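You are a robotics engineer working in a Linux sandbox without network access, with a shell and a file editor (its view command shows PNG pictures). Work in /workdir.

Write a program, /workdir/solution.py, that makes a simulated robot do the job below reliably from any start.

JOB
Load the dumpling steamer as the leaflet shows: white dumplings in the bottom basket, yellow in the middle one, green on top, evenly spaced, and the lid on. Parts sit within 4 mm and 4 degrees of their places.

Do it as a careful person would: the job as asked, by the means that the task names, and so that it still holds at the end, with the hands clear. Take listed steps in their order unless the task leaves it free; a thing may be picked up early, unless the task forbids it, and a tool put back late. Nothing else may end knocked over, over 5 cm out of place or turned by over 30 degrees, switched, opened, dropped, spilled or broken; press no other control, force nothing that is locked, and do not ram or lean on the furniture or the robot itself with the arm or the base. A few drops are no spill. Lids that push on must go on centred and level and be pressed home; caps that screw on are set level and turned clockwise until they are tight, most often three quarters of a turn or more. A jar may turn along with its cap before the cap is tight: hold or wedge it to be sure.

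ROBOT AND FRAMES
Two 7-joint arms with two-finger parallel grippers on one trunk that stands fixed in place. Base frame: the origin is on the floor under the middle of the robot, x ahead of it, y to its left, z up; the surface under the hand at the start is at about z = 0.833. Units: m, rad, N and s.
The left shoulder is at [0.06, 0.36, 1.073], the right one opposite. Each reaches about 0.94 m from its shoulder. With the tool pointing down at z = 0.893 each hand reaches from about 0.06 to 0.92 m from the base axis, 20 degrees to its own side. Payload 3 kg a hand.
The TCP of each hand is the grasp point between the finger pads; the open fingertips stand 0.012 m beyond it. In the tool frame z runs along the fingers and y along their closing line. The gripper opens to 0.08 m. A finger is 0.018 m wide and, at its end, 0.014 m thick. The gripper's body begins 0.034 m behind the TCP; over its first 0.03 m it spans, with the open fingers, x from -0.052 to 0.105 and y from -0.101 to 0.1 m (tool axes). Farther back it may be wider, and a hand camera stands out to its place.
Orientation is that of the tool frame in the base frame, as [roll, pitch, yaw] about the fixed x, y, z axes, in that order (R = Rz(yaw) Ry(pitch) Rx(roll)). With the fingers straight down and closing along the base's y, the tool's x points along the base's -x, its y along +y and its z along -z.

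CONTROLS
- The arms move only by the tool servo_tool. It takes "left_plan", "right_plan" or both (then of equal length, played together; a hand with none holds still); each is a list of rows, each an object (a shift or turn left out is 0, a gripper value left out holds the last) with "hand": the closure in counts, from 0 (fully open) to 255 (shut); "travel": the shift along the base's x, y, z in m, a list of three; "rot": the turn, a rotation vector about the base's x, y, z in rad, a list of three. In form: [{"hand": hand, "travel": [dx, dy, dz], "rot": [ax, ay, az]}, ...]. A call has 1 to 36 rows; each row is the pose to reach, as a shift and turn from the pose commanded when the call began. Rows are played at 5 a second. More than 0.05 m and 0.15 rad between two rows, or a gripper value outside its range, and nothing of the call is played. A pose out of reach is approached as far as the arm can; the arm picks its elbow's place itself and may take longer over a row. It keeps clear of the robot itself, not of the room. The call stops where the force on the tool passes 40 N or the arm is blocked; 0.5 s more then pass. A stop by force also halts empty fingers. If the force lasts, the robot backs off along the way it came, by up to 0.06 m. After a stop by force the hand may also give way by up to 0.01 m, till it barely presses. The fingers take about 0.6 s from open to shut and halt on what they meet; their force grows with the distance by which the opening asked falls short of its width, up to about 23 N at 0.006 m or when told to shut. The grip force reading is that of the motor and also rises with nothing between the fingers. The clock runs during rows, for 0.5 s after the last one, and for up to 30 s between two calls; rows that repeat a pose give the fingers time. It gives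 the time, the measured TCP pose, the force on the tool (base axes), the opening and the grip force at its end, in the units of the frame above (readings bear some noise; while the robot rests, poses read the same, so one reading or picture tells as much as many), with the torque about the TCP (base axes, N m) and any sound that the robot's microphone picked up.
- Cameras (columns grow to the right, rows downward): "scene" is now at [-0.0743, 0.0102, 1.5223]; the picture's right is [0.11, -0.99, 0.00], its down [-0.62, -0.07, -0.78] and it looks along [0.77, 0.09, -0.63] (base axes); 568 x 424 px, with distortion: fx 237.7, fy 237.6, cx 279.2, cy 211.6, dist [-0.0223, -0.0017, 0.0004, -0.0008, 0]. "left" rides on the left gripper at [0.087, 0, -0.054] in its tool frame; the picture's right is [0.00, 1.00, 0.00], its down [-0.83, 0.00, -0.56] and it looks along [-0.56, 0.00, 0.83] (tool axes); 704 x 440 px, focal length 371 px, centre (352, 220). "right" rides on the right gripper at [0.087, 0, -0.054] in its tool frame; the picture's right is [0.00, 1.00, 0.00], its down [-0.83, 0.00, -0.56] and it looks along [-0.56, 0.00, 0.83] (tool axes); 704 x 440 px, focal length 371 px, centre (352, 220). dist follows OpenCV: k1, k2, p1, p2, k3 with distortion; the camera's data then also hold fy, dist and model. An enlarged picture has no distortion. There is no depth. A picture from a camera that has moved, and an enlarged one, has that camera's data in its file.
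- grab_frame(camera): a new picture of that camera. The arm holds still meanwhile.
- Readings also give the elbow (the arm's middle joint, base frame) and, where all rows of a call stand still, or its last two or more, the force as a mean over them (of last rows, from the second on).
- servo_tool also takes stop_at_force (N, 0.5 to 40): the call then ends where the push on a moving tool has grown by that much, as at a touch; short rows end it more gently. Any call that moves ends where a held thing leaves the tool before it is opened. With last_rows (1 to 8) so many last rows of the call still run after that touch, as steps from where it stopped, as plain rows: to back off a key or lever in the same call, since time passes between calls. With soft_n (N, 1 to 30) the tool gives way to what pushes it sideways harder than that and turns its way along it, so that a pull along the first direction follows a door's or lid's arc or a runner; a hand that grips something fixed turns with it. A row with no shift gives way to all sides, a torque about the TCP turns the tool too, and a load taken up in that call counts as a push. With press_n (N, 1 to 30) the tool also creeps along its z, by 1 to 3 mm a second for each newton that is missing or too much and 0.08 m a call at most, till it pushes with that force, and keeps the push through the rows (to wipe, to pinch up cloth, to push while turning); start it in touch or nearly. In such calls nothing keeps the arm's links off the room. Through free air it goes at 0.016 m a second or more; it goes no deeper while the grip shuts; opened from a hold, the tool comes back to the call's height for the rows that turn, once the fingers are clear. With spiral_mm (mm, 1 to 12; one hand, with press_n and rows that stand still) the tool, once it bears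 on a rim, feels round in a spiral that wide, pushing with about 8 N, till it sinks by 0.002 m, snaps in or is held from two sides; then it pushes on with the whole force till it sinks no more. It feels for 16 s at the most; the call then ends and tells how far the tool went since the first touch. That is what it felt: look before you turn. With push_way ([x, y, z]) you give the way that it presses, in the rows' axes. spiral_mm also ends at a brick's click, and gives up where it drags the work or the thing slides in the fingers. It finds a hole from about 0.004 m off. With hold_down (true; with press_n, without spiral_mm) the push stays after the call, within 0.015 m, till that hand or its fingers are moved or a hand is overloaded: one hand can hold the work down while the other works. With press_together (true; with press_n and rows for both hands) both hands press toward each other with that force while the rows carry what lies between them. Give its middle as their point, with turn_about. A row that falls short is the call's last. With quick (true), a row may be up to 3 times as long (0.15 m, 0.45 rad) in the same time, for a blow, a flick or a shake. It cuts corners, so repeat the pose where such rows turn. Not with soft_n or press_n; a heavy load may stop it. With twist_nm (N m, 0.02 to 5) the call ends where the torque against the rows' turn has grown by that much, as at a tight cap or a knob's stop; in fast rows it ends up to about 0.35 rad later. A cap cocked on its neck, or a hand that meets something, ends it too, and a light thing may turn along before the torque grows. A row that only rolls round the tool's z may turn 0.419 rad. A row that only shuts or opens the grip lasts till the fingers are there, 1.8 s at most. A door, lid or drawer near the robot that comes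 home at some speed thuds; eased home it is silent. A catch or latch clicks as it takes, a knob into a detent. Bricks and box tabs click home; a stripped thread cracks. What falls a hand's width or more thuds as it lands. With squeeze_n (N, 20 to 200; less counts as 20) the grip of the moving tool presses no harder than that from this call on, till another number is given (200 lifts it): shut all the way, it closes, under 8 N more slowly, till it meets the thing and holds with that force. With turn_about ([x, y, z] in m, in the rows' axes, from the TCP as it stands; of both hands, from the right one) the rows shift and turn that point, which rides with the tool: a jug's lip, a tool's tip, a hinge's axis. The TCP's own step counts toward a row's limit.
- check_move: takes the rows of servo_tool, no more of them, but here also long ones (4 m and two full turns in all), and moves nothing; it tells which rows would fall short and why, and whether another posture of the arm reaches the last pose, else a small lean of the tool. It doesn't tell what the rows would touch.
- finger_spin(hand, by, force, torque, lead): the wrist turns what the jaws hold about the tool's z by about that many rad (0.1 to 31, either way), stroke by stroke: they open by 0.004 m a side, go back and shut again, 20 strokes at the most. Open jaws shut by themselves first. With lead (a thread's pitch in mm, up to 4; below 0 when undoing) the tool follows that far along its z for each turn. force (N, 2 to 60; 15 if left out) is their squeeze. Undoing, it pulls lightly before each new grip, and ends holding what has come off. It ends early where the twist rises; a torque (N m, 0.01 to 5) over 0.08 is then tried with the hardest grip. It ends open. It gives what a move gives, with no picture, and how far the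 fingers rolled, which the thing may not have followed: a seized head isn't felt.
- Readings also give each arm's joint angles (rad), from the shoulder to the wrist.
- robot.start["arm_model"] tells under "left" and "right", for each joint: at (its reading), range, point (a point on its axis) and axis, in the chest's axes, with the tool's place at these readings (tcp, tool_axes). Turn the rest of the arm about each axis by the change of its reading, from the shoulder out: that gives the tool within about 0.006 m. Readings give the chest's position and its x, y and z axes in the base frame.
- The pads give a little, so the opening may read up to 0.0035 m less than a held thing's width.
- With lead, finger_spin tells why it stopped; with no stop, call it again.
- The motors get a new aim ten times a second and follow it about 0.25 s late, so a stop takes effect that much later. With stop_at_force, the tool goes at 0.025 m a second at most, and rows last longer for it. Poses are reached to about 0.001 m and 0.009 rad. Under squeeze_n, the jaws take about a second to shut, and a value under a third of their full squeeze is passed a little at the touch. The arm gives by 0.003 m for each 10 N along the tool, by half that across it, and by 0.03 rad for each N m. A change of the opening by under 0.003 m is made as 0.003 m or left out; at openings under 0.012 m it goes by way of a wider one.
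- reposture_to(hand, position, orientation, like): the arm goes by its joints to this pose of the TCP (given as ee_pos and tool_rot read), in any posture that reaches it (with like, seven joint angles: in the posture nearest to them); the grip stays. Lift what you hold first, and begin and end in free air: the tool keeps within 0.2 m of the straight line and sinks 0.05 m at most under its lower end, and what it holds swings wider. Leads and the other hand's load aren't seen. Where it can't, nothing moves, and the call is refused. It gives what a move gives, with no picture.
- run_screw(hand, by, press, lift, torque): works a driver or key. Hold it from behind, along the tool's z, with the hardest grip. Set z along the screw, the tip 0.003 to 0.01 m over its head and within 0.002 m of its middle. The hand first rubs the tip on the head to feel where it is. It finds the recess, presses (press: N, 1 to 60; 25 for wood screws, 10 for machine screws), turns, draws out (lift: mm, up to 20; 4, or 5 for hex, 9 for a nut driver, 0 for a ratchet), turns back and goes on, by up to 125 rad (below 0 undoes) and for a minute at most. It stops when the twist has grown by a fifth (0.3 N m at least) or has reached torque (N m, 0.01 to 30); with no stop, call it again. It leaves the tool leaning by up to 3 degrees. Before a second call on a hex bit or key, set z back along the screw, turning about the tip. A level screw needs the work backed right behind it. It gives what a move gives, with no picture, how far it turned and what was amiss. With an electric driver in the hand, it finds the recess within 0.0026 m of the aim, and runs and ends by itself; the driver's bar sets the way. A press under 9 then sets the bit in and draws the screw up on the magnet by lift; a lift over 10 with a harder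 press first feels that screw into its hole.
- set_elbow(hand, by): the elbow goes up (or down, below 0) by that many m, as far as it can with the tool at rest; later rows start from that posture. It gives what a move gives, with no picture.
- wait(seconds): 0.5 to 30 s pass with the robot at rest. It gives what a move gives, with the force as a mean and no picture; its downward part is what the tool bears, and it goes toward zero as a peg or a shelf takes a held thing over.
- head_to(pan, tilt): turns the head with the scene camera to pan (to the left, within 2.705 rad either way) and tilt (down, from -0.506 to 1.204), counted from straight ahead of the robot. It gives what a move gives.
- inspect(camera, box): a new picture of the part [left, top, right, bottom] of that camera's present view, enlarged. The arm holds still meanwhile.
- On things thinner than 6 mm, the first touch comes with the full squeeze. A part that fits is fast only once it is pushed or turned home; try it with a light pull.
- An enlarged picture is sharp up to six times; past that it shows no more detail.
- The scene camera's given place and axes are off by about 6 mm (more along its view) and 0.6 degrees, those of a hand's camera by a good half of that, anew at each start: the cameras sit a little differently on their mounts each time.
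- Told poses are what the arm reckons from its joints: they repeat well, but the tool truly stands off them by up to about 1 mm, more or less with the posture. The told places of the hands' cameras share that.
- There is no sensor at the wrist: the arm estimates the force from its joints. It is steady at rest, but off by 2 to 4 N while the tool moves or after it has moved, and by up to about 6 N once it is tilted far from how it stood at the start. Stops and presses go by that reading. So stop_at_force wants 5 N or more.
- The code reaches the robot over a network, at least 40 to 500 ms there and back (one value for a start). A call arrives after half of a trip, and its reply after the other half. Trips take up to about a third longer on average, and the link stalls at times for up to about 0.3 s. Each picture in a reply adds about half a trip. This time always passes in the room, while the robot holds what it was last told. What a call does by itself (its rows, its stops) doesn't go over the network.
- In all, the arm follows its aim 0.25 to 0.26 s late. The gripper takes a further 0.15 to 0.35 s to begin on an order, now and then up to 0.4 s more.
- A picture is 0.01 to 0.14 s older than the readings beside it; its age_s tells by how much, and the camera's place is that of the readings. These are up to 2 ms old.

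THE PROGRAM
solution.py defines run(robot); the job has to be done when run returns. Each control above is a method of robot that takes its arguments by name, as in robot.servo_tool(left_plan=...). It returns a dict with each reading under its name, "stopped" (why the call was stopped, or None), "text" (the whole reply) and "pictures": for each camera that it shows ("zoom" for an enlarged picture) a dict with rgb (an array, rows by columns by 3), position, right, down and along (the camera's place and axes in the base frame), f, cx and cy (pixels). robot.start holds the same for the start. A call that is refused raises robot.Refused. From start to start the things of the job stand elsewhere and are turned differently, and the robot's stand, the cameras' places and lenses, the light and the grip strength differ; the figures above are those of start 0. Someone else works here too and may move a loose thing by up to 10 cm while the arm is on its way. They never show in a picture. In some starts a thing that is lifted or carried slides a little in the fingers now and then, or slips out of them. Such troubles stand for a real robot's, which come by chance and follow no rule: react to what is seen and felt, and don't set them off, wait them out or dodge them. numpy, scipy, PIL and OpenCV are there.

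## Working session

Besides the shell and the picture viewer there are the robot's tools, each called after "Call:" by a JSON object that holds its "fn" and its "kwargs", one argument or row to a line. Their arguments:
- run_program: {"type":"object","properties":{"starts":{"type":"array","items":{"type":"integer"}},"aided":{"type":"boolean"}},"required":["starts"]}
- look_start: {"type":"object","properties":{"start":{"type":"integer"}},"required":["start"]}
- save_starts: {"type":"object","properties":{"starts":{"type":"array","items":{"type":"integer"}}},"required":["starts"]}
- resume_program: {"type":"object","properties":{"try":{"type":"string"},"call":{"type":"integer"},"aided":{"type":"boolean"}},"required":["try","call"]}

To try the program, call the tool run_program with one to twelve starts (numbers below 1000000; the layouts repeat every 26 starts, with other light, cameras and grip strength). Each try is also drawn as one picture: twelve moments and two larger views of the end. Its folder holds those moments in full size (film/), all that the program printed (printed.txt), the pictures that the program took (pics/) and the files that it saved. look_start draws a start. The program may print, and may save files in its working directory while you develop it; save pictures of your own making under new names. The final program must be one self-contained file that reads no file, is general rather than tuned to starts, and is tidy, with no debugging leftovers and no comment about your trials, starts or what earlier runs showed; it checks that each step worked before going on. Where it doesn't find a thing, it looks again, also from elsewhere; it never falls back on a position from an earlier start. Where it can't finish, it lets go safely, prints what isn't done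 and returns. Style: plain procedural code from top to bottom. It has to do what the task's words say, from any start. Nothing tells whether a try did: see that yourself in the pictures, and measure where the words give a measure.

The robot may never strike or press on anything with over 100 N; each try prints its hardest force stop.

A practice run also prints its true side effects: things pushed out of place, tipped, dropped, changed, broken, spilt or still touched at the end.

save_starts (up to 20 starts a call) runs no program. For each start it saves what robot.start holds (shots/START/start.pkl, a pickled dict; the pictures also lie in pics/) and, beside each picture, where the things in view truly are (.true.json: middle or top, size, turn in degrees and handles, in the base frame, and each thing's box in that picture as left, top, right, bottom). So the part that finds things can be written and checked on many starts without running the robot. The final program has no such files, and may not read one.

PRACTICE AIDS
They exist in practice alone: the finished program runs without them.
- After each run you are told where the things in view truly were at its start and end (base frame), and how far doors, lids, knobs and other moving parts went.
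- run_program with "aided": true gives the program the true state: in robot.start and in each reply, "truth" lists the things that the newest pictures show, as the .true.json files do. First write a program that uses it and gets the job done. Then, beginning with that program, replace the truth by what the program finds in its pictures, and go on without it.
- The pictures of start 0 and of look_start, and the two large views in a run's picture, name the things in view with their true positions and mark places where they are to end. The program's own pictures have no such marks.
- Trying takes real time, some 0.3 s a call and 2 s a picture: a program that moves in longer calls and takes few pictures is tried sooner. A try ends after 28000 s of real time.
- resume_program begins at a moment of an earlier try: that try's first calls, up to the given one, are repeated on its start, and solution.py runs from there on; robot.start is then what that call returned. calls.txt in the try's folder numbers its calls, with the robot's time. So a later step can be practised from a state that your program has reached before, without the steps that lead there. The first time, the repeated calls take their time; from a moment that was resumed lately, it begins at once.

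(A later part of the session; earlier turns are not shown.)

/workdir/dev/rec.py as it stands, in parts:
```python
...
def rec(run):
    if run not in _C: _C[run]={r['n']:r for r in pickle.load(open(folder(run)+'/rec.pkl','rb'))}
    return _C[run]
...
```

```bash
cd /workdir; sed -n '/^297 /,/^319 /p' runs/025_start44/log.txt | grep -v "= <\|grab" | cut -c1-170 | head -40; python - <<'E'
import sys; sys.path.insert(0,'/workdir/dev')
from rec import *
R=rec('025_44')
for n,r in R.items():
    if r['pics'] and 280<n<=len(R):
        T=[t for t in r['out']['truth'] if 'yellow' in t['name'] and t['centre'][0]<0.745]
        B=[t for t in r['out']['truth'] if 'basket' in t['name'] and abs(t['centre'][2]-0.973)<0.01]
        if T: print(n,r['stack'][-1],[(t['centre'],t['yaw'],t['tilt']) for t in T+B])
E
```

```text
297  514.8   < look_at_stack True cpu 0.7
297  514.8   > carry_part  PLAN left <basket [0.7521 0.3824 0.8906] lean 0.0 sup 1.00 grain -19.8> [err [ 0.1 -0.6  1.6] yaw -20.0 tilt 0] pick -35/0 put -15/0
298  516.7     . servo left 1 [0.7098 0.0071 1.1545] -130/-34 open 30.0 ff 0.1 F [-1.4 -1.  -0.4]   
299  521.5           . servo left 20 [0.7647 0.1357 1.1548] -15/-0 open 30.0 ff 0.0 F [-0.2  0.4 -0.1]   
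300  522.8           . servo left 3 [0.7754 0.1327 1.0573] -15/-0 open 30.0 ff 0.1 F [ 0.2  0.5 -0.1]   
301  522.8     < sight_ring [ 0.001 -0.001  0.   ] cpu 0.1
302  525.2           . servo left 8 [0.7918 0.4378 1.0572] -35/0 open 30.0 ff 0.1 F [ 0.3 -1.3 -0.7]   
303  526.4           . servo left 3 [0.7917 0.4395 0.9466] -35/-0 open 30.0 ff 0.0 F [-0.2 -0.4  0. ]   
304  526.4     < sight_ring [-0.0003  0.0003 -0.    ] cpu 0.1
305  527.5         . servo left 2 [0.7914 0.4393 0.9259] -35/0 open 30.0 ff 0.2 F [-0.1  0.9  0.4]   
306  530.1         . servo left 10 [0.7918 0.4396 0.8771] -35/0 open 30.0 ff 0.0 F [-1.2 -0.1 -0.1]   
306  530.1     < lower 0.0005 cpu 0.0
307  531.4     . servo left 1 [0.7917 0.4396 0.877 ] -35/0 open 6.0 ff 28.3 F [-1.3  0.1 -0.1]   
308  532.6       . servo left 3 [0.7914 0.4393 0.8964] -35/0 open 5.6 ff 27.6 F [-0.5 -0.8 -1. ]   
308  532.6     < holding True cpu 0.0
309  535.2         . servo left 10 [0.7908 0.4395 1.0963] -35/-0 open 5.6 ff 28.3 F [-0.3 -0.9 -1.5]   
310  538.9         . servo left 16 [0.7775 0.1313 1.096 ] -15/0 open 5.6 ff 27.7 F [ 0.1  0.4 -1.8]   
311  539.8         . servo left 1 [0.7767 0.1321 1.0807] -15/-0 open 5.6 ff 27.5 F [ 1.1  0.5 -1.4]   
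312  539.8     < held_part ([ 0.0001 -0.069  -0.0132], [-0.  0. -1.]) cpu 0.6
313  541.3         . servo left 1 [0.7767 0.132  1.0807] -15/-0 open 5.6 ff 28.5 F [ 0.8  0.7 -1. ]   
314  543.6         . servo left 9 [0.7768 0.1321 1.0379] -15/0 open 6.0 ff 27.5 F [1.  0.1 2.7]   
314  543.6     < lower 0.0021 cpu 0.0
314  543.6     < holding True cpu 0.0
315  544.8     . servo left 1 [0.7768 0.1308 1.0358] -15/1 open 30.0 ff 0.0 F [ 0.5 -0.4  0.7]   
316  546.6       . servo left 6 [0.7768 0.1315 1.0859] -15/1 open 30.0 ff 0.1 F [ 0.1 -0.6 -0.1]   
316  546.6   < carry_part None cpu 0.9
316  546.6   > look_at_stack  left basket
317  547.8         . servo left 2 [0.7666 0.135  1.1535] -15/0 open 30.0 ff 0.2 F [-0.6 -0.6  0.3]   
318  552.4         . servo left 20 [0.7101 0.0069 1.1536] -130/-34 open 30.0 ff 0.0 F [-0.7 -0.2  0. ]   
288 look_at_stack [([0.729, 0.048, 0.97], -36.0, 0), ([0.759, 0.065, 0.973], 1.0, 0)]
291 survey [([0.729, 0.048, 0.97], -36.0, 0), ([0.759, 0.065, 0.973], 1.0, 0)]
294 look_closely [([0.729, 0.048, 0.97], -36.0, 0), ([0.759, 0.065, 0.973], 1.0, 0)]
297 look_at_stack [([0.729, 0.048, 0.97], -36.0, 0), ([0.759, 0.065, 0.973], 1.0, 0)]
301 sight_ring [([0.729, 0.048, 0.97], -36.0, 0), ([0.759, 0.065, 0.973], 1.0, 0)]
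304 sight_ring [([0.729, 0.048, 0.97], -36.0, 0), ([0.759, 0.065, 0.973], 1.0, 0)]
312 held_part [([0.729, 0.048, 0.97], -36.0, 0), ([0.759, 0.065, 0.973], 1.0, 0)]
319 look_at_stack [([0.732, 0.052, 0.97], -39.0, 0), ([0.759, 0.066, 0.973], 0.0, 0)]
323 survey [([0.732, 0.052, 0.97], -39.0, 0), ([0.759, 0.066, 0.973], 0.0, 0)]
327 look_closely [([0.732, 0.052, 0.97], -39.0, 0), ([0.759, 0.066, 0.973], 0.0, 0)]
331 sight_dumpling [([0.732, 0.052, 0.97], -39.0, 0), ([0.759, 0.066, 0.973], 0.0, 0)]
337 holding [([0.732, 0.052, 0.97], -39.0, 0), ([0.759, 0.066, 0.973], 0.0, 0)]
340 holding [([0.732, 0.052, 0.97], -39.0, 0), ([0.759, 0.066, 0.973], 0.0, 0)]
341 sight_basket [([0.732, 0.052, 0.97], -39.0, 0), ([0.759, 0.066, 0.973], 0.0, 0)]
348 look_at_stack [([0.732, 0.052, 0.97], -39.0, 0), ([0.759, 0.066, 0.973], 0.0, 0)]
351 look_closely [([0.732, 0.052, 0.97], -39.0, 0), ([0.759, 0.066, 0.973], 0.0, 0)]
356 sight_dumpling [([0.732, 0.052, 0.97], -39.0, 0), ([0.759, 0.066, 0.973], 0.0, 0)]
362 holding [([0.732, 0.052, 0.97], -39.0, 0), ([0.759, 0.066, 0.973], 0.0, 0)]
365 holding [([0.732, 0.052, 0.97], -39.0, 0), ([0.759, 0.066, 0.973], 0.0, 0)]
366 sight_basket [([0.732, 0.052, 0.97], -39.0, 0), ([0.759, 0.066, 0.973], 0.0, 0)]
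373 look_at_stack [([0.732, 0.052, 0.97], -39.0, 0), ([0.759, 0.066, 0.973], 0.0, 0)]
378 look_closely [([0.732, 0.052, 0.97], -39.0, 0), ([0.759, 0.066, 0.973], 0.0, 0)]
382 sight_dumpling [([0.732, 0.052, 0.97], -39.0, 0), ([0.759, 0.066, 0.973], 0.0, 0)]
388 holding [([0.732, 0.052, 0.97], -39.0, 0), ([0.759, 0.066, 0.973], 0.0, 0)]
391 holding [([0.732, 0.052, 0.97], -39.0, 0), ([0.759, 0.066, 0.973], 0.0, 0)]
392 sight_basket [([0.732, 0.052, 0.97], -39.0, 0), ([0.759, 0.066, 0.973], 0.0, 0)]
399 look_at_stack [([0.732, 0.052, 0.97], -39.0, 0), ([0.759, 0.066, 0.973], 0.0, 0)]
402 survey [([0.732, 0.052, 0.97], -39.0, 0), ([0.759, 0.066, 0.973], 0.0, 0)]
405 look_closely [([0.732, 0.052, 0.97], -39.0, 0), ([0.759, 0.066, 0.973], 0.0, 0)]
408 look_at_stack [([0.732, 0.052, 0.97], -39.0, 0), ([0.759, 0.066, 0.973], 0.0, 0)]
412 sight_ring [([0.732, 0.052, 0.97], -39.0, 0), ([0.759, 0.066, 0.973], 0.0, 0)]
415 sight_ring [([0.732, 0.052, 0.97], -39.0, 0), ([0.759, 0.066, 0.973], 0.0, 0)]
423 held_part [([0.732, 0.052, 0.97], -39.0, 0), ([0.759, 0.066, 0.973], 0.0, 0)]
430 look_at_stack [([0.732, 0.052, 0.97], -39.0, 0), ([0.759, 0.066, 0.973], 0.0, 0)]
```

```bash
cd /workdir; python - <<'E'
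import sys,glob,pickle,numpy as np
np.set_printoptions(precision=1,suppress=True,linewidth=200)
for d in sorted(glob.glob('runs/02[45]_*')):
    R=pickle.load(open(d+'/rec.pkl','rb'))
    s=d[5:].ljust(12)
    for h in ('left','right'):
        seq=[(80*(1-r['kw'][h+'_plan'][0]['hand']/255),r['out'][h+'_opening']*1e3,r['out'][h+'_finger_force'],r['stack'][-1]) for r in R if r['name']=='servo_tool' and 'hand' in r['kw'].get(h+'_plan',[{}])[0]]
        a=[o for q,o,f,st in seq if abs(q-37.6)<0.01]; b=[(q,o,f) for q,o,f,st in seq if 34<q<37.5 and st=='grip_gently']; c=[o for q,o,f,st in seq if abs(q-41)<0.01]; e=[o for q,o,f,st in seq if abs(q-46)<0.01]
        if a: s+=' | %s 37.6->%.1f-%.1f (%d) ask %.1f-%.1f got %.1f-%.1f ff %.1f-%.1f 41->%.1f-%.1f'%(h[0],min(a),max(a),len(a),*(f(x[i] for x in b or [(0,0,0)]) for i in range(3) for f in (min,max)),min(c),max(c))
    print(s)
E
```

```text
024_start10  | l 37.6->37.2-38.0 (7) ask 35.0-35.8 got 34.6-35.3 ff 0.5-1.6 41->40.7-41.0 | r 37.6->37.2-38.0 (2) ask 35.0-35.8 got 34.6-35.3 ff 1.0-1.4 41->40.7-41.0
024_start14  | l 37.6->37.2-38.1 (7) ask 35.0-35.9 got 34.5-35.4 ff 0.7-1.8 41->40.5-41.4 | r 37.6->37.2-38.1 (3) ask 35.0-35.9 got 34.5-35.1 ff 0.8-1.7 41->40.5-41.1
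024_start15  | l 37.6->37.2-37.9 (7) ask 35.0-35.7 got 34.6-35.3 ff 0.9-1.4 41->40.6-41.3 | r 37.6->37.2-37.9 (3) ask 35.0-35.7 got 34.8-35.3 ff 0.7-1.0 41->40.8-41.3
024_start17  | l 37.6->37.4-37.8 (3) ask 35.2-35.6 got 34.9-35.3 ff 0.9-1.7 41->40.7-41.4 | r 37.6->37.2-38.0 (6) ask 35.0-35.8 got 34.7-35.5 ff 0.7-1.4 41->40.7-41.4
024_start19  | l 37.6->37.2-38.1 (11) ask 35.0-35.9 got 34.5-35.4 ff 0.1-1.6 41->40.5-41.4 | r 37.6->37.2-38.1 (4) ask 35.0-35.9 got 34.5-35.4 ff 0.8-1.4 41->40.5-41.1
024_start22  | l 37.6->37.1-37.8 (7) ask 34.9-35.6 got 34.6-35.2 ff 0.7-1.5 41->40.6-41.3 | r 37.6->37.1-38.1 (4) ask 34.9-35.9 got 34.6-35.5 ff 0.9-1.3 41->40.6-41.3
024_start24  | r 37.6->37.2-38.1 (9) ask 35.0-35.9 got 34.5-35.2 ff 0.6-1.5 41->40.5-41.4
024_start4   | l 37.6->37.2-38.1 (9) ask 35.0-35.9 got 34.7-35.3 ff 0.4-1.7 41->40.6-41.2 | r 37.6->38.1-38.1 (1) ask 35.9-35.9 got 35.3-35.3 ff 1.0-1.0 41->41.2-41.2
024_start8   | l 37.6->37.3-37.4 (3) ask 35.1-35.2 got 34.6-34.7 ff 1.0-1.3 41->40.7-40.7 | r 37.6->37.3-38.0 (6) ask 35.1-35.8 got 34.6-35.3 ff 0.6-1.4 41->40.5-41.2
024_start9   | l 37.6->37.2-38.0 (7) ask 35.0-35.8 got 34.7-35.3 ff 0.7-1.5 41->40.6-41.3 | r 37.6->37.2-38.0 (3) ask 35.0-35.8 got 34.7-35.2 ff 0.8-1.6 41->40.5-41.3
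025_start26  | l 37.6->37.1-38.1 (8) ask 34.9-35.9 got 34.5-35.2 ff 0.5-2.1 41->40.6-41.3 | r 37.6->38.1-38.1 (1) ask 35.9-35.9 got 35.4-35.4 ff 0.5-0.5 41->41.3-41.3
025_start27  | l 37.6->37.2-37.6 (2) ask 35.0-35.4 got 34.8-35.2 ff 1.4-1.6 41->40.8-41.2 | r 37.6->37.2-38.0 (8) ask 35.0-35.8 got 34.6-35.2 ff 0.2-2.0 41->40.6-41.2
025_start28  | l 37.6->37.2-37.8 (5) ask 35.0-35.6 got 34.7-35.0 ff 1.2-2.0 41->40.6-41.2 | r 37.6->37.2-38.1 (4) ask 35.0-35.9 got 34.7-35.3 ff 1.0-1.8 41->40.6-41.5
025_start29  | l 37.6->37.1-37.8 (9) ask 34.9-35.6 got 34.7-35.5 ff 0.7-1.6 41->40.6-41.3 | r 37.6->37.8-37.8 (1) ask 35.6-35.6 got 35.5-35.5 ff 0.9-0.9 41->41.3-41.3
025_start31  | l 37.6->37.1-38.2 (9) ask 34.9-36.0 got 34.7-35.5 ff 0.6-1.8 41->40.7-41.4
025_start32  | r 37.6->37.0-37.9 (26) ask 35.0-35.7 got 34.5-35.2 ff 0.9-1.5 41->40.6-41.3
025_start33  | l 37.6->37.1-37.4 (5) ask 34.9-35.2 got 34.6-34.9 ff 0.8-1.4 41->40.5-40.8 | r 37.6->37.1-38.1 (4) ask 34.9-35.9 got 34.6-35.2 ff 0.8-1.1 41->40.6-41.3
025_start37  | r 37.6->37.4-38.2 (9) ask 35.2-36.0 got 34.9-35.6 ff 0.7-2.2 41->40.3-41.4
025_start38  | l 37.6->37.2-38.0 (6) ask 35.0-35.8 got 34.7-35.3 ff 0.6-1.6 41->40.5-41.4 | r 37.6->37.4-38.0 (3) ask 35.2-35.8 got 34.9-35.5 ff 0.9-1.5 41->40.5-41.4
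025_start39  | l 37.6->37.1-38.1 (4) ask 34.9-35.9 got 34.7-35.3 ff 1.3-1.6 41->40.6-40.9 | r 37.6->37.1-38.1 (7) ask 34.9-35.9 got 34.7-35.3 ff 0.5-1.6 41->40.9-41.3
025_start42  | l 37.6->37.0-37.0 (36) ask 0.0-0.0 got 0.0-0.0 ff 0.0-0.0 41->41.3-41.3
025_start44  | l 37.6->37.2-38.0 (6) ask 35.0-35.8 got 34.8-35.2 ff 0.6-1.4 41->40.8-41.2 | r 37.6->37.2-38.0 (4) ask 35.0-35.8 got 34.4-35.2 ff 0.5-1.3 41->40.8-41.2
```

```bash
cd /workdir && wc -l dev/src.py && sed -n 1,420p dev/src.py
```

```text
1226 dev/src.py
"""Loads the dumpling steamer as its leaflet shows.

On the pot go, in this order: a basket, three white dumplings, a basket, three yellow ones, a basket,
three green ones, and the lid. The hand cameras find each thing by fitting its known shape to the edges
in the picture. Each step is looked at afterwards and done again if it is not right.

A thing is a dict with its kind, centre and axis. The centre is the middle of the top rim of a pot,
basket or lid, and the middle of the widest ring (the waist) of a dumpling. Units: m, rad, N.
"""
import cv2
import numpy as np
from scipy.ndimage import gaussian_filter1d, maximum_filter
from scipy.optimize import least_squares, linear_sum_assignment
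from scipy.spatial.transform import Rotation

UP = np.array([0.0, 0.0, 1.0])
TABLE = 0.833

# The leaflet: the layers from below, and the dumplings' places, counted from the pot's handles.
COLOURS = ('white', 'yellow', 'green')
PLACE_ANGLES = np.radians([90, 210, 330])
PLACE_RADIUS = 0.034

# The parts. Outlines are lists of (radius, height over the centre).
HEIGHT = {'pot': 0.070, 'basket': 0.056, 'lid': 0.025}
RIM = {'pot': [(0.0663, 0.0), (0.0718, 0.0)],
       'basket': [(0.0664, 0.0), (0.0722, -0.0003)],
       'lid': [(0.0665, 0.0), (0.0721, -0.0028)]}
LOWER_EDGE = [(0.0722, -0.0487)]
FOOT = 0.007
FLOOR = 0.045
KNOB = 0.012
GRAIN_FOLD = {'basket': 2, 'lid': 4}
DUMPLING = [(0.015, -0.009), (0.0178, -0.0068), (0.0191, 0.0), (0.0186, 0.004), (0.0162, 0.0098),
            (0.01, 0.0152), (0.005, 0.019)]
WAIST = 0.009
LYING_WAIST = 0.019
LYING_TILTS = np.radians([87, 139, 179])
BOARD_HALF = 0.095
BOARD_THICKNESS = 0.008

# The robot.
SIDE = {'left': 1, 'right': -1}
SHOULDER = {'left': np.array([0.06, 0.36, 1.073]), 'right': np.array([0.06, -0.36, 1.073])}
ARM_LENGTH = 0.713
HAND_LENGTH = 0.2073
WRIST_OFFSET = 0.088
PAD_CORNER = np.array([0.0072, 0.0105, -0.0038])
CAMERA = np.array([0.0866, 0.0, -0.0536])
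CAMERA_TILT = 0.597
PARK_JOINTS = [-0.5, -0.35, 0.0, 2.2, 0.0, 1.3, -0.55]
SLIDE = 0.024
OPEN = {'dumpling': 0.046, 'release': 0.041, 'basket': 0.030, 'lid': 0.042}

# The grips that the planner chooses from; a depth is how far beyond the TCP the pads meet the waist.
YAWS = np.radians(np.arange(-180, 180, 5))
TILTS = np.radians([-44, -36, -29, -24, -20, -17, -14, -11, -8, -4, 0, 4, 8, 11, 14, 17, 22, 28])
DEPTHS = np.array([0.006, 0.0075, 0.009, 0.0105])
RIGHTING_TILTS = np.radians(np.arange(-56, 36, 7))


# ---------------------------------------------------------------- geometry

def turn(vector):
    vector = np.asarray(vector, float)
    return Rotation.from_rotvec(vector.reshape(-1, 3)).as_matrix().reshape(vector.shape + (3,))


def length(vector):
    return np.linalg.norm(vector, axis=-1)


def wrap(angle, period=2 * np.pi):
    return (angle + period / 2) % period - period / 2


def spokes(angles):
    return np.stack([np.cos(angles), np.sin(angles), 0 * angles], -1)


def circle(count):
    return spokes(np.linspace(0, 2 * np.pi, count, endpoint=False))


def leaning(axis):
    """The rotation that takes the vertical to axis by the shortest way."""
    hinge = np.cross(UP, axis)
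    size = length(hinge)[..., None] + 1e-9
    return turn(hinge / size * np.arctan2(size, axis[..., 2:]))


def tool(yaw, tilt=0.0):
    """Fingers down, the camera looking towards yaw; a positive tilt points the fingers that way too."""
    return turn(np.multiply.outer(yaw, UP)) @ turn(np.multiply.outer(np.pi - tilt, [0, 1, 0]))


def apart(a, b):
    return length((a - b)[..., :2])


# ---------------------------------------------------------------- pictures

def make_view(picture, mount):
    """A picture with its camera's corrected place and the slopes of its brightness and colour."""
    axes = np.column_stack([picture['right'], picture['down'], picture['along']])
    rgb = picture['rgb'].astype(np.float32)
    smooth = cv2.GaussianBlur(rgb, (0, 0), 0.8)
    log = np.log(smooth + 12)
    neutral = (smooth.max(-1) < 245) & (smooth.min(-1) > 70) & (np.ptp(log, axis=-1) < 0.3)
    detail = smooth @ np.float32([[0.58, 2, 1], [0.58, 0, -2], [0.58, -2, 1]])
    detail[..., 1:] = cv2.GaussianBlur(detail[..., 1:], (0, 0), 0.8)
    detail -= 0.7 * cv2.GaussianBlur(detail, (0, 0), 3.5)
    level = 8 * (cv2.GaussianBlur(rgb.mean(-1), (0, 0), 10)[..., None] + 12)
    return {'eye': picture['position'] + axes @ mount[:3], 'axes': axes @ turn(mount[3:]), 'f': picture['f'],
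            'middle': np.array([picture['cx'], picture['cy']]) - 0.5, 'rgb': rgb,
            'log': log - np.median(log[neutral] if neutral.any() else log[-1], 0),
            'du': cv2.Sobel(detail, cv2.CV_32F, 1, 0) / level, 'dv': cv2.Sobel(detail, cv2.CV_32F, 0, 1) / level}


def project(view, points):
    local = (points - view['eye']) @ view['axes']
    return view['middle'] + view['f'] * local[..., :2] / np.maximum(local[..., 2:], 1e-3)


def on_plane(view, pixels, point, normal=UP):
    flat = (pixels - view['middle']) / view['f']
    ray = np.concatenate([flat, np.ones_like(flat[..., :1])], -1) @ view['axes'].T
    return view['eye'] + ray * (((point - view['eye']) @ normal) / (ray @ normal))[..., None]


def sample(image, pixels):
    pixels = pixels.astype(np.float32)
    return cv2.remap(image, pixels[..., 0], pixels[..., 1], cv2.INTER_LINEAR, borderMode=cv2.BORDER_REPLICATE)


def in_picture(view, pixels, margin=2):
    return np.all((pixels > margin) & (pixels < np.array(view['rgb'].shape[1::-1]) - 1 - margin), -1)


def level_grid(centre, half, step):
    ticks = np.arange(-round(half / step), round(half / step) + 1) * step
    return centre + np.stack(np.meshgrid(ticks, ticks, [0.0], indexing='ij'), -1)[:, :, 0]


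def edge_directions(view, grid, faint=0.03):
    """The edge direction at each point of a level grid, as exp(2i angle), fading where the edge is faint."""
    pixels = project(view, grid)
    flat = cv2.GaussianBlur(sample(view['log'], pixels), (0, 0), 0.7)
    slope = (cv2.Sobel(flat, cv2.CV_32F, 0, 1) + 1j * cv2.Sobel(flat, cv2.CV_32F, 1, 0)) / 8
    return (slope ** 2).sum(-1) / ((abs(slope) ** 2).sum(-1) + faint ** 2) * in_picture(view, pixels)


def slope(view, pixels, ways):
    """How fast brightness and colour change at these pixels, in these directions."""
    change = sample(view['du'], pixels) * ways[..., :1] + sample(view['dv'], pixels) * ways[..., 1:]
    return length(change) * in_picture(view, pixels)


def edge_strength(view, points, tangents):
    pixels = project(view, points)
    along = project(view, points + 1e-4 * tangents) - pixels
    return slope(view, pixels, along[..., ::-1] * [1, -1] / (length(along)[..., None] + 1e-12))


def peaks(grid, score, least, spacing):
    chosen = (score == maximum_filter(score, spacing)) & (score > least)
    return grid[chosen][np.argsort(-score[chosen])]


def colour_of(view, points):
    r, g, b = np.median(sample(view['log'], project(view, points).reshape(1, -1, 2))[0], 0)
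    if r - g < -0.1 and g - b > 0.25:
        return 'green'
    if (g - b) - 1.3 * (r - g) > 0.29 and g > -0.6:
        return 'yellow'
    if r - b > 0.3:
        return 'bamboo'
    return 'white' if g > 0.25 or (g > -0.35 and r - b > 0.05) else 'grey'


def find_mount(view, position, rotation, opening):
    """How the camera is shifted and rolled on its mount, from the seams between pads and fingers; or None."""
    run = np.linspace(0.0015, 0.013, 14)[:, None]
    seams = PAD_CORNER + [0, opening / 2, 0] + np.array([run * [0, 0, 1], run * [-1, 0, 0]])
    seams = position + np.concatenate([seams, seams * [1, -1, 1]]) @ rotation.T
    local = (seams - view['eye']) @ view['axes']
    along = project(view, seams[:, -1]) - project(view, seams[:, 0])
    outward = along[:, ::-1] * [1, -1] / length(along)[:, None]
    outward = np.repeat(outward * np.sign(outward[:, :1] * local[:, :1, 0]), len(run), 0)
    mount = np.zeros(6)
    for spacing, count, blur in ((0.0012, 14, 3.0), (0.0004, 5, 1.5), (0.0001, 5, 1.0)):
        ticks = np.arange(-count, count + 1) * spacing
        rolls = [0] if count > 5 else np.arange(-3, 4) * spacing * 8
        trials = mount + np.stack(np.meshgrid(ticks, ticks, ticks, [0], [0], rolls), -1).reshape(-1, 6)
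        moved = (local.reshape(-1, 3) - trials[:, None, :3]) @ turn(trials[:, 3:])
        pixels = view['middle'] + view['f'] * moved[..., :2] / moved[..., 2:]
        grey = cv2.GaussianBlur(view['rgb'].mean(-1) / 255, (0, 0), blur)
        step = sample(grey, pixels + blur * outward) - sample(grey, pixels - blur * outward)
        contrast = np.sqrt(step.clip(0).reshape(len(trials), 4, -1).mean(-1)).mean(-1)
        mount = trials[contrast.argmax()]
    return mount if contrast.max() > 0.3 else None


# ---------------------------------------------------------------- pot, baskets, lid and board in a picture

def fit_ring(view, kind, centre, slack, held=False):
    """Fits a rim to the edges near it. slack: how far (x, y, z, lean about x, lean about y) may be off."""
    start = pose = np.r_[centre, 0.0, 0.0]
    groups, count = [RIM[kind]] + [LOWER_EDGE] * (held and kind == 'basket'), 300 if held else 120
    for width in (0.004, 0.0025, 0.0015):
        frame = turn(np.r_[pose[3:], 0])
        out, axis = circle(count) @ frame.T, frame[:, 2]
        shifts = np.linspace(-width, width, 61)
        seen = []
        for group in groups:
            edges = [pose[:3] + height * axis + out[:, None] * (radius + shifts)[:, None] for radius, height in group]
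            power = np.mean([np.sqrt(edge_strength(view, edge, np.cross(axis, out)[:, None])) for edge in edges], 0)
            best = power.argmax(1)
            good = (best > 0) & (best < len(shifts) - 1) & (power.max(1) > 0.11)
            if group is LOWER_EDGE:
                good &= out @ (view['eye'] - pose[:3]) > 0.078
            seen.append([project(view, edge[good, best[good]]) for edge in edges])
        if len(seen[0][0]) < 15:
            return {'kind': kind, 'centre': centre, 'axis': UP, 'support': 0.0}

        def misses(trial):
            axis = turn(np.r_[trial[3:], 0])[:, 2]
            gaps = []
            for group, pixels in zip(groups, seen):
                middles = [trial[:3] + height * axis for _, height in group]
                gaps.append(np.mean([length(on_plane(view, p, m, axis) - m) - radius
                                     for p, m, (radius, _) in zip(pixels, middles, group)], 0))
            gaps = np.concatenate(gaps) / 0.0005
            return np.r_[gaps / np.sqrt(1 + gaps ** 2), (trial - start) / slack]
        fit = least_squares(misses, pose, x_scale=0.001, max_nfev=30)
        pose = fit.x
    return {'kind': kind, 'centre': pose[:3], 'axis': turn(np.r_[pose[3:], 0])[:, 2],
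            'support': np.sum(abs(fit.fun[:-5]) < 0.77) / count}


def plainness(view, ring):
    """How plainly all the edges of a held ring show where a fit has put them: 0 to 1."""
    out, product = circle(300) @ leaning(ring['axis']).T, 1.0
    for radius, height in RIM[ring['kind']] + LOWER_EDGE * (ring['kind'] == 'basket'):
        points = ring['centre'] + radius * out + height * ring['axis']
        power = edge_strength(view, points[None], np.cross(ring['axis'], out))[0] ** 2
        seen = (power > 0) & ((height > -0.02) | (out @ (view['eye'] - ring['centre']) > 0.078))
        product *= np.sum((power / (power + 0.04 ** 2))[seen]) / (seen.sum() + 1)
    return product


def find_grain(view, kind, centre):
    """The direction of a basket's slats or a lid's weave, and how plain it is."""
    basket = kind == 'basket'
    grid = level_grid(centre - basket * FLOOR * UP, 0.06, 0.0006)
    radius = apart(grid, centre)
    through = apart(on_plane(view, project(view, grid), centre), centre)
    seen = (radius < 0.054) & (through < 0.06) & (basket | (radius > 0.025))
    edges = edge_directions(view, grid, 0.02)[seen]
    votes = -edges if basket else edges ** 2
    angles = np.angle(votes.sum()) / GRAIN_FOLD[kind] + np.linspace(-0.1, 0.1, 51)
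    weights = (-edges * np.exp(-2j * angles[25])).real
    rows = ((grid[seen] - centre) @ spokes(angles + np.pi / 2).T / 0.0002 + 300).astype(int)
    sharpness = [np.sum(gaussian_filter1d(np.bincount(row, weights - weights.sum() / (len(weights) + 1), 600), 2.5) ** 2)
                 for row in rows.T]
    return angles[np.argmax(sharpness)], abs(votes.sum()) / (abs(votes).sum() + 50)


def kind_of_ring(view, centre):
    """Tells the steel pot from bamboo by its colour, and a basket from the lid by its slats."""
    if colour_of(view, centre + 0.055 * circle(40)) in ('white', 'grey'):
        return 'pot'
    return 'basket' if find_grain(view, 'basket', centre)[1] > 0.36 else 'lid'


def find_rings(view, kind, centre, half, lean=1e-4):
    """All rims at about the height of centre and within half of it, the plainest first."""
    step = 0.0015
    grid = level_grid(centre, half + 0.075, step)
    edges = edge_directions(view, grid)
    spot = level_grid(np.zeros(3), 0.075, step) @ [1, 1j, 0]
    band = np.exp(2j * np.angle(spot)) * (abs(abs(spot) - 0.069) < 0.0045)
    score = sum(cv2.filter2D(part(edges), -1, part(band), borderType=cv2.BORDER_CONSTANT)
                for part in (np.real, np.imag)) / abs(band).sum()
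    rings = []
    for guess in peaks(grid, score * (abs(grid - centre).max(-1) < half), 0.3, 15)[:8]:
        ring = fit_ring(view, kind, guess, [0.02, 0.02, 0.005, lean, lean])
        if ring['support'] > 0.4 and abs(ring['centre'][2] - centre[2]) < 0.009:
            rings.append({**ring, 'grain': find_grain(view, kind, ring['centre'])[0] if kind in GRAIN_FOLD else None})
    return sorted(rings, key=lambda ring: -ring['support'])


def find_handles(view, pot):
    """The direction of the pot's handles."""
    corners = np.array([(0.073, 0.0203), (0.087, 0.0185), (0.0915, 0.013), (0.0915, -0.013), (0.087, -0.0185),
                        (0.073, -0.0203)]) @ [1, 1j]
    along = np.repeat(np.diff(corners)[::2], 10)
    wire = np.repeat(corners[::2], 10) + along * np.tile(np.linspace(0, 1, 10), 3)
    wire = wire + 1j * along / abs(along) * np.linspace(-0.003, 0.003, 7)[:, None]
    angles = np.radians(np.arange(-90, 270, 0.25))
    points, tangents = [np.exp(1j * angles)[:, None] * flat.ravel() for flat in (wire, along + 0 * wire)]
    power = edge_strength(view, pot['centre'] + np.dstack([points.real, points.imag, 0 * points.real - 0.019]),
                          np.dstack([tangents.real, tangents.imag, 0 * tangents.real]) / abs(tangents)[..., None])
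    score = (power / (power + 0.04)).mean(1).reshape(2, -1).sum(0)
    return angles[score.argmax()]


def find_board(view, near):
    """The dark square board within 0.15 m of a point, as its centre and direction; or None."""
    step = 0.0025
    grid = level_grid(np.r_[near[:2], TABLE + BOARD_THICKNESS], 0.3, step)
    pixels = project(view, grid)
    dark = -sample(view['log'], pixels)[..., 1].clip(-0.6, -0.1) * in_picture(view, pixels)
    spot = level_grid(np.zeros(3), 0.15, step) @ [1, 1j, 0]
    best, board = 0.22, None
    for angle in np.radians(np.arange(0, 90, 2)):
        local = spot * np.exp(-1j * angle)
        inside = BOARD_HALF - np.maximum(abs(local.real), abs(local.imag))
        rim = np.sign(inside) * (abs(inside) < 0.008)
        score = cv2.filter2D(dark, -1, rim / (rim > 0).sum(), borderType=cv2.BORDER_CONSTANT)
        score *= apart(grid, near) < 0.15
        if score.max() > best:
            best, board = score.max(), {'centre': grid.reshape(-1, 3)[score.argmax()], 'angle': angle}
    return board


# ---------------------------------------------------------------- dumplings in a picture

def fit_outline(views, centre, axis, slack):
    """Fits a dumpling's outline to the edges in one or more views.

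    Gives its centre, and how plainly the edges of the first view run along the outline: about 0 by chance, 1 at best.
    """
    normals = circle(60)[:, :2]
    body = np.concatenate([radius * circle(60) + height * UP for radius, height in DUMPLING]) @ leaning(axis).T
    start = centre
    for width in (0.004, 0.002, 0.0012):
        seen = []
        for view in views:
            scale = view['f'] / ((centre - view['eye']) @ view['axes'][:, 2])
            outline = body[(project(view, centre + body) @ normals.T).argmax(0)]
            shifts = np.linspace(-1, 1, 41) * max(width * scale, 2)
            pixels = project(view, centre + outline)[:, None] + normals[:, None] * shifts[:, None]
            power = slope(view, pixels, normals[:, None])
            best = power.argmax(1)
            good = (best > 0) & (best < len(shifts) - 1) & (power.max(1) > 0.012)
            seen.append((view, outline[good], pixels[good, best[good]], normals[good] / scale))

        def misses(trial):
            gaps = np.concatenate([((project(view, trial + outline) - pixels) * normal).sum(1)
                                   for view, outline, pixels, normal in seen]) / 0.0006
            return np.r_[gaps / np.sqrt(1 + gaps ** 2), (trial - start) / slack]
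        centre = least_squares(misses, centre, x_scale=0.001, max_nfev=30).x
    pixels = project(views[0], centre + body)
    across, along = (slope(views[0], pixels[None, (pixels @ normals.T).argmax(0)], way) ** 2
                     for way in (normals, np.roll(normals, 15, 0)))
    return centre, np.mean((across - along) / (across + along + 0.016 ** 2))


def find_crown(view, middle):
    """The axis round which the picture looks most like a flat crown with pleats that run away from it."""
    best = (view['eye'] - middle) / length(view['eye'] - middle)
    for spacing, half in ((0.06, 1.32), (0.015, 0.06)):
        leans = level_grid(np.zeros(3), half, spacing).reshape(-1, 3)
        axes = turn(leans[length(leans) < 1.35])[:, :, 2] @ leaning(best).T
        out = circle(36) @ leaning(axes).transpose(0, 2, 1)
        round_about, downhill = np.cross(axes[:, None], out), out - 0.6 * axes[:, None]

        def edges(radius, height, tangents):
            power = edge_strength(view, middle + radius * out + height * axes[:, None], tangents)
            return (power / (power + 0.02)).mean(1)
        score = np.maximum(edges(0.005, 0.0162, round_about), edges(0.0055, 0.0156, round_about))
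        score -= (edges(0.0025, 0.0165, round_about) + edges(0.0025, 0.0165, out)) / 2
        for radius, height in ((0.008, 0.013), (0.0105, 0.0115)):
            score += (edges(radius, height, downhill) - edges(radius, height, round_about)) / 2
        best = axes[score.argmax()]
    return best, score.max()


def find_lie(view, middle, floor):
    """The centre and axis of a dumpling that has toppled: its outline shows, and its pleats or the rim of its base."""
    axes = np.concatenate([np.sin(tilt) * circle(48) + np.cos(tilt) * UP for tilt in LYING_TILTS])
    centres = on_plane(view, project(view, middle - 0.003 * axes), (floor + LYING_WAIST) * UP)
    out, up = circle(36) @ leaning(axes).transpose(0, 2, 1), axes[:, None]
    rings = [centres[:, None] + radius * out + height * up for radius, height in DUMPLING]
    body = np.concatenate(rings, 1)
    extent = project(view, body) @ circle(36)[:, :2].T
    outline = np.take_along_axis(body, extent.argmax(1)[..., None], 1)
    on_side = up[..., 2] > -0.5
    rim_seen = ~on_side & ((extent.max(1)[:, None] - extent[:, 36:72]).min(-1) > 5)
    pleats_seen = on_side & (out @ (view['eye'] - middle) > 0.3 * length(view['eye'] - middle))
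    shifts, scores = level_grid(np.zeros(3), 0.0035, 0.0007).reshape(-1, 3), []
    for shift in shifts:
        def edges(points, tangents, faint=0.01):
            power = edge_strength(view, points + shift, tangents)
            return power / (power + faint)
        rim = edges(rings[1], np.cross(up, out)) - 0.33
        pleats = edges(rings[4], out - 1.3 * up) - edges(rings[4], np.cross(up, out)) - 0.1
        inner = (0.5 * rim * rim_seen + pleats * pleats_seen).sum(1) / ((rim_seen | pleats_seen).sum(1) + 2)
        scores.append(edges(outline, np.roll(circle(36), 9, 0) @ view['axes'].T, 0.03).mean(1) + inner)
    i, j = np.unravel_index(np.argmax(scores), np.shape(scores))
    return centres[j] + shifts[i], axes[j]


def measure_dumpling(view, dumpling, floor, height_slack):
    """Adds the axis to a dumpling that is seen from near, and fits its centre anew."""
    centre, axis = dumpling['centre'], UP
    for _ in range(2):
        middle = centre + 0.0025 * axis
        axis, crown = find_crown(view, middle)
        axis = UP if axis[2] > np.cos(0.16) else axis
        centre, support = fit_outline([view], middle - 0.0025 * axis, axis, [0.01, 0.01, height_slack])
    if crown < (0.25 if axis[2] > 0.9 else 0.42):
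        centre, axis = find_lie(view, dumpling['centre'] + 0.003 * UP, floor)
        centre, support = fit_outline([view], centre, axis, [0.01, 0.01, 0.001])
    dumpling.update(centre=centre, axis=axis, support=support, crown=crown, view=view)


def find_dumplings(view, centre, half, height_slack=0.006, least=0.5):
    """All dumplings whose waist is at about the height of centre and within half of it."""
```

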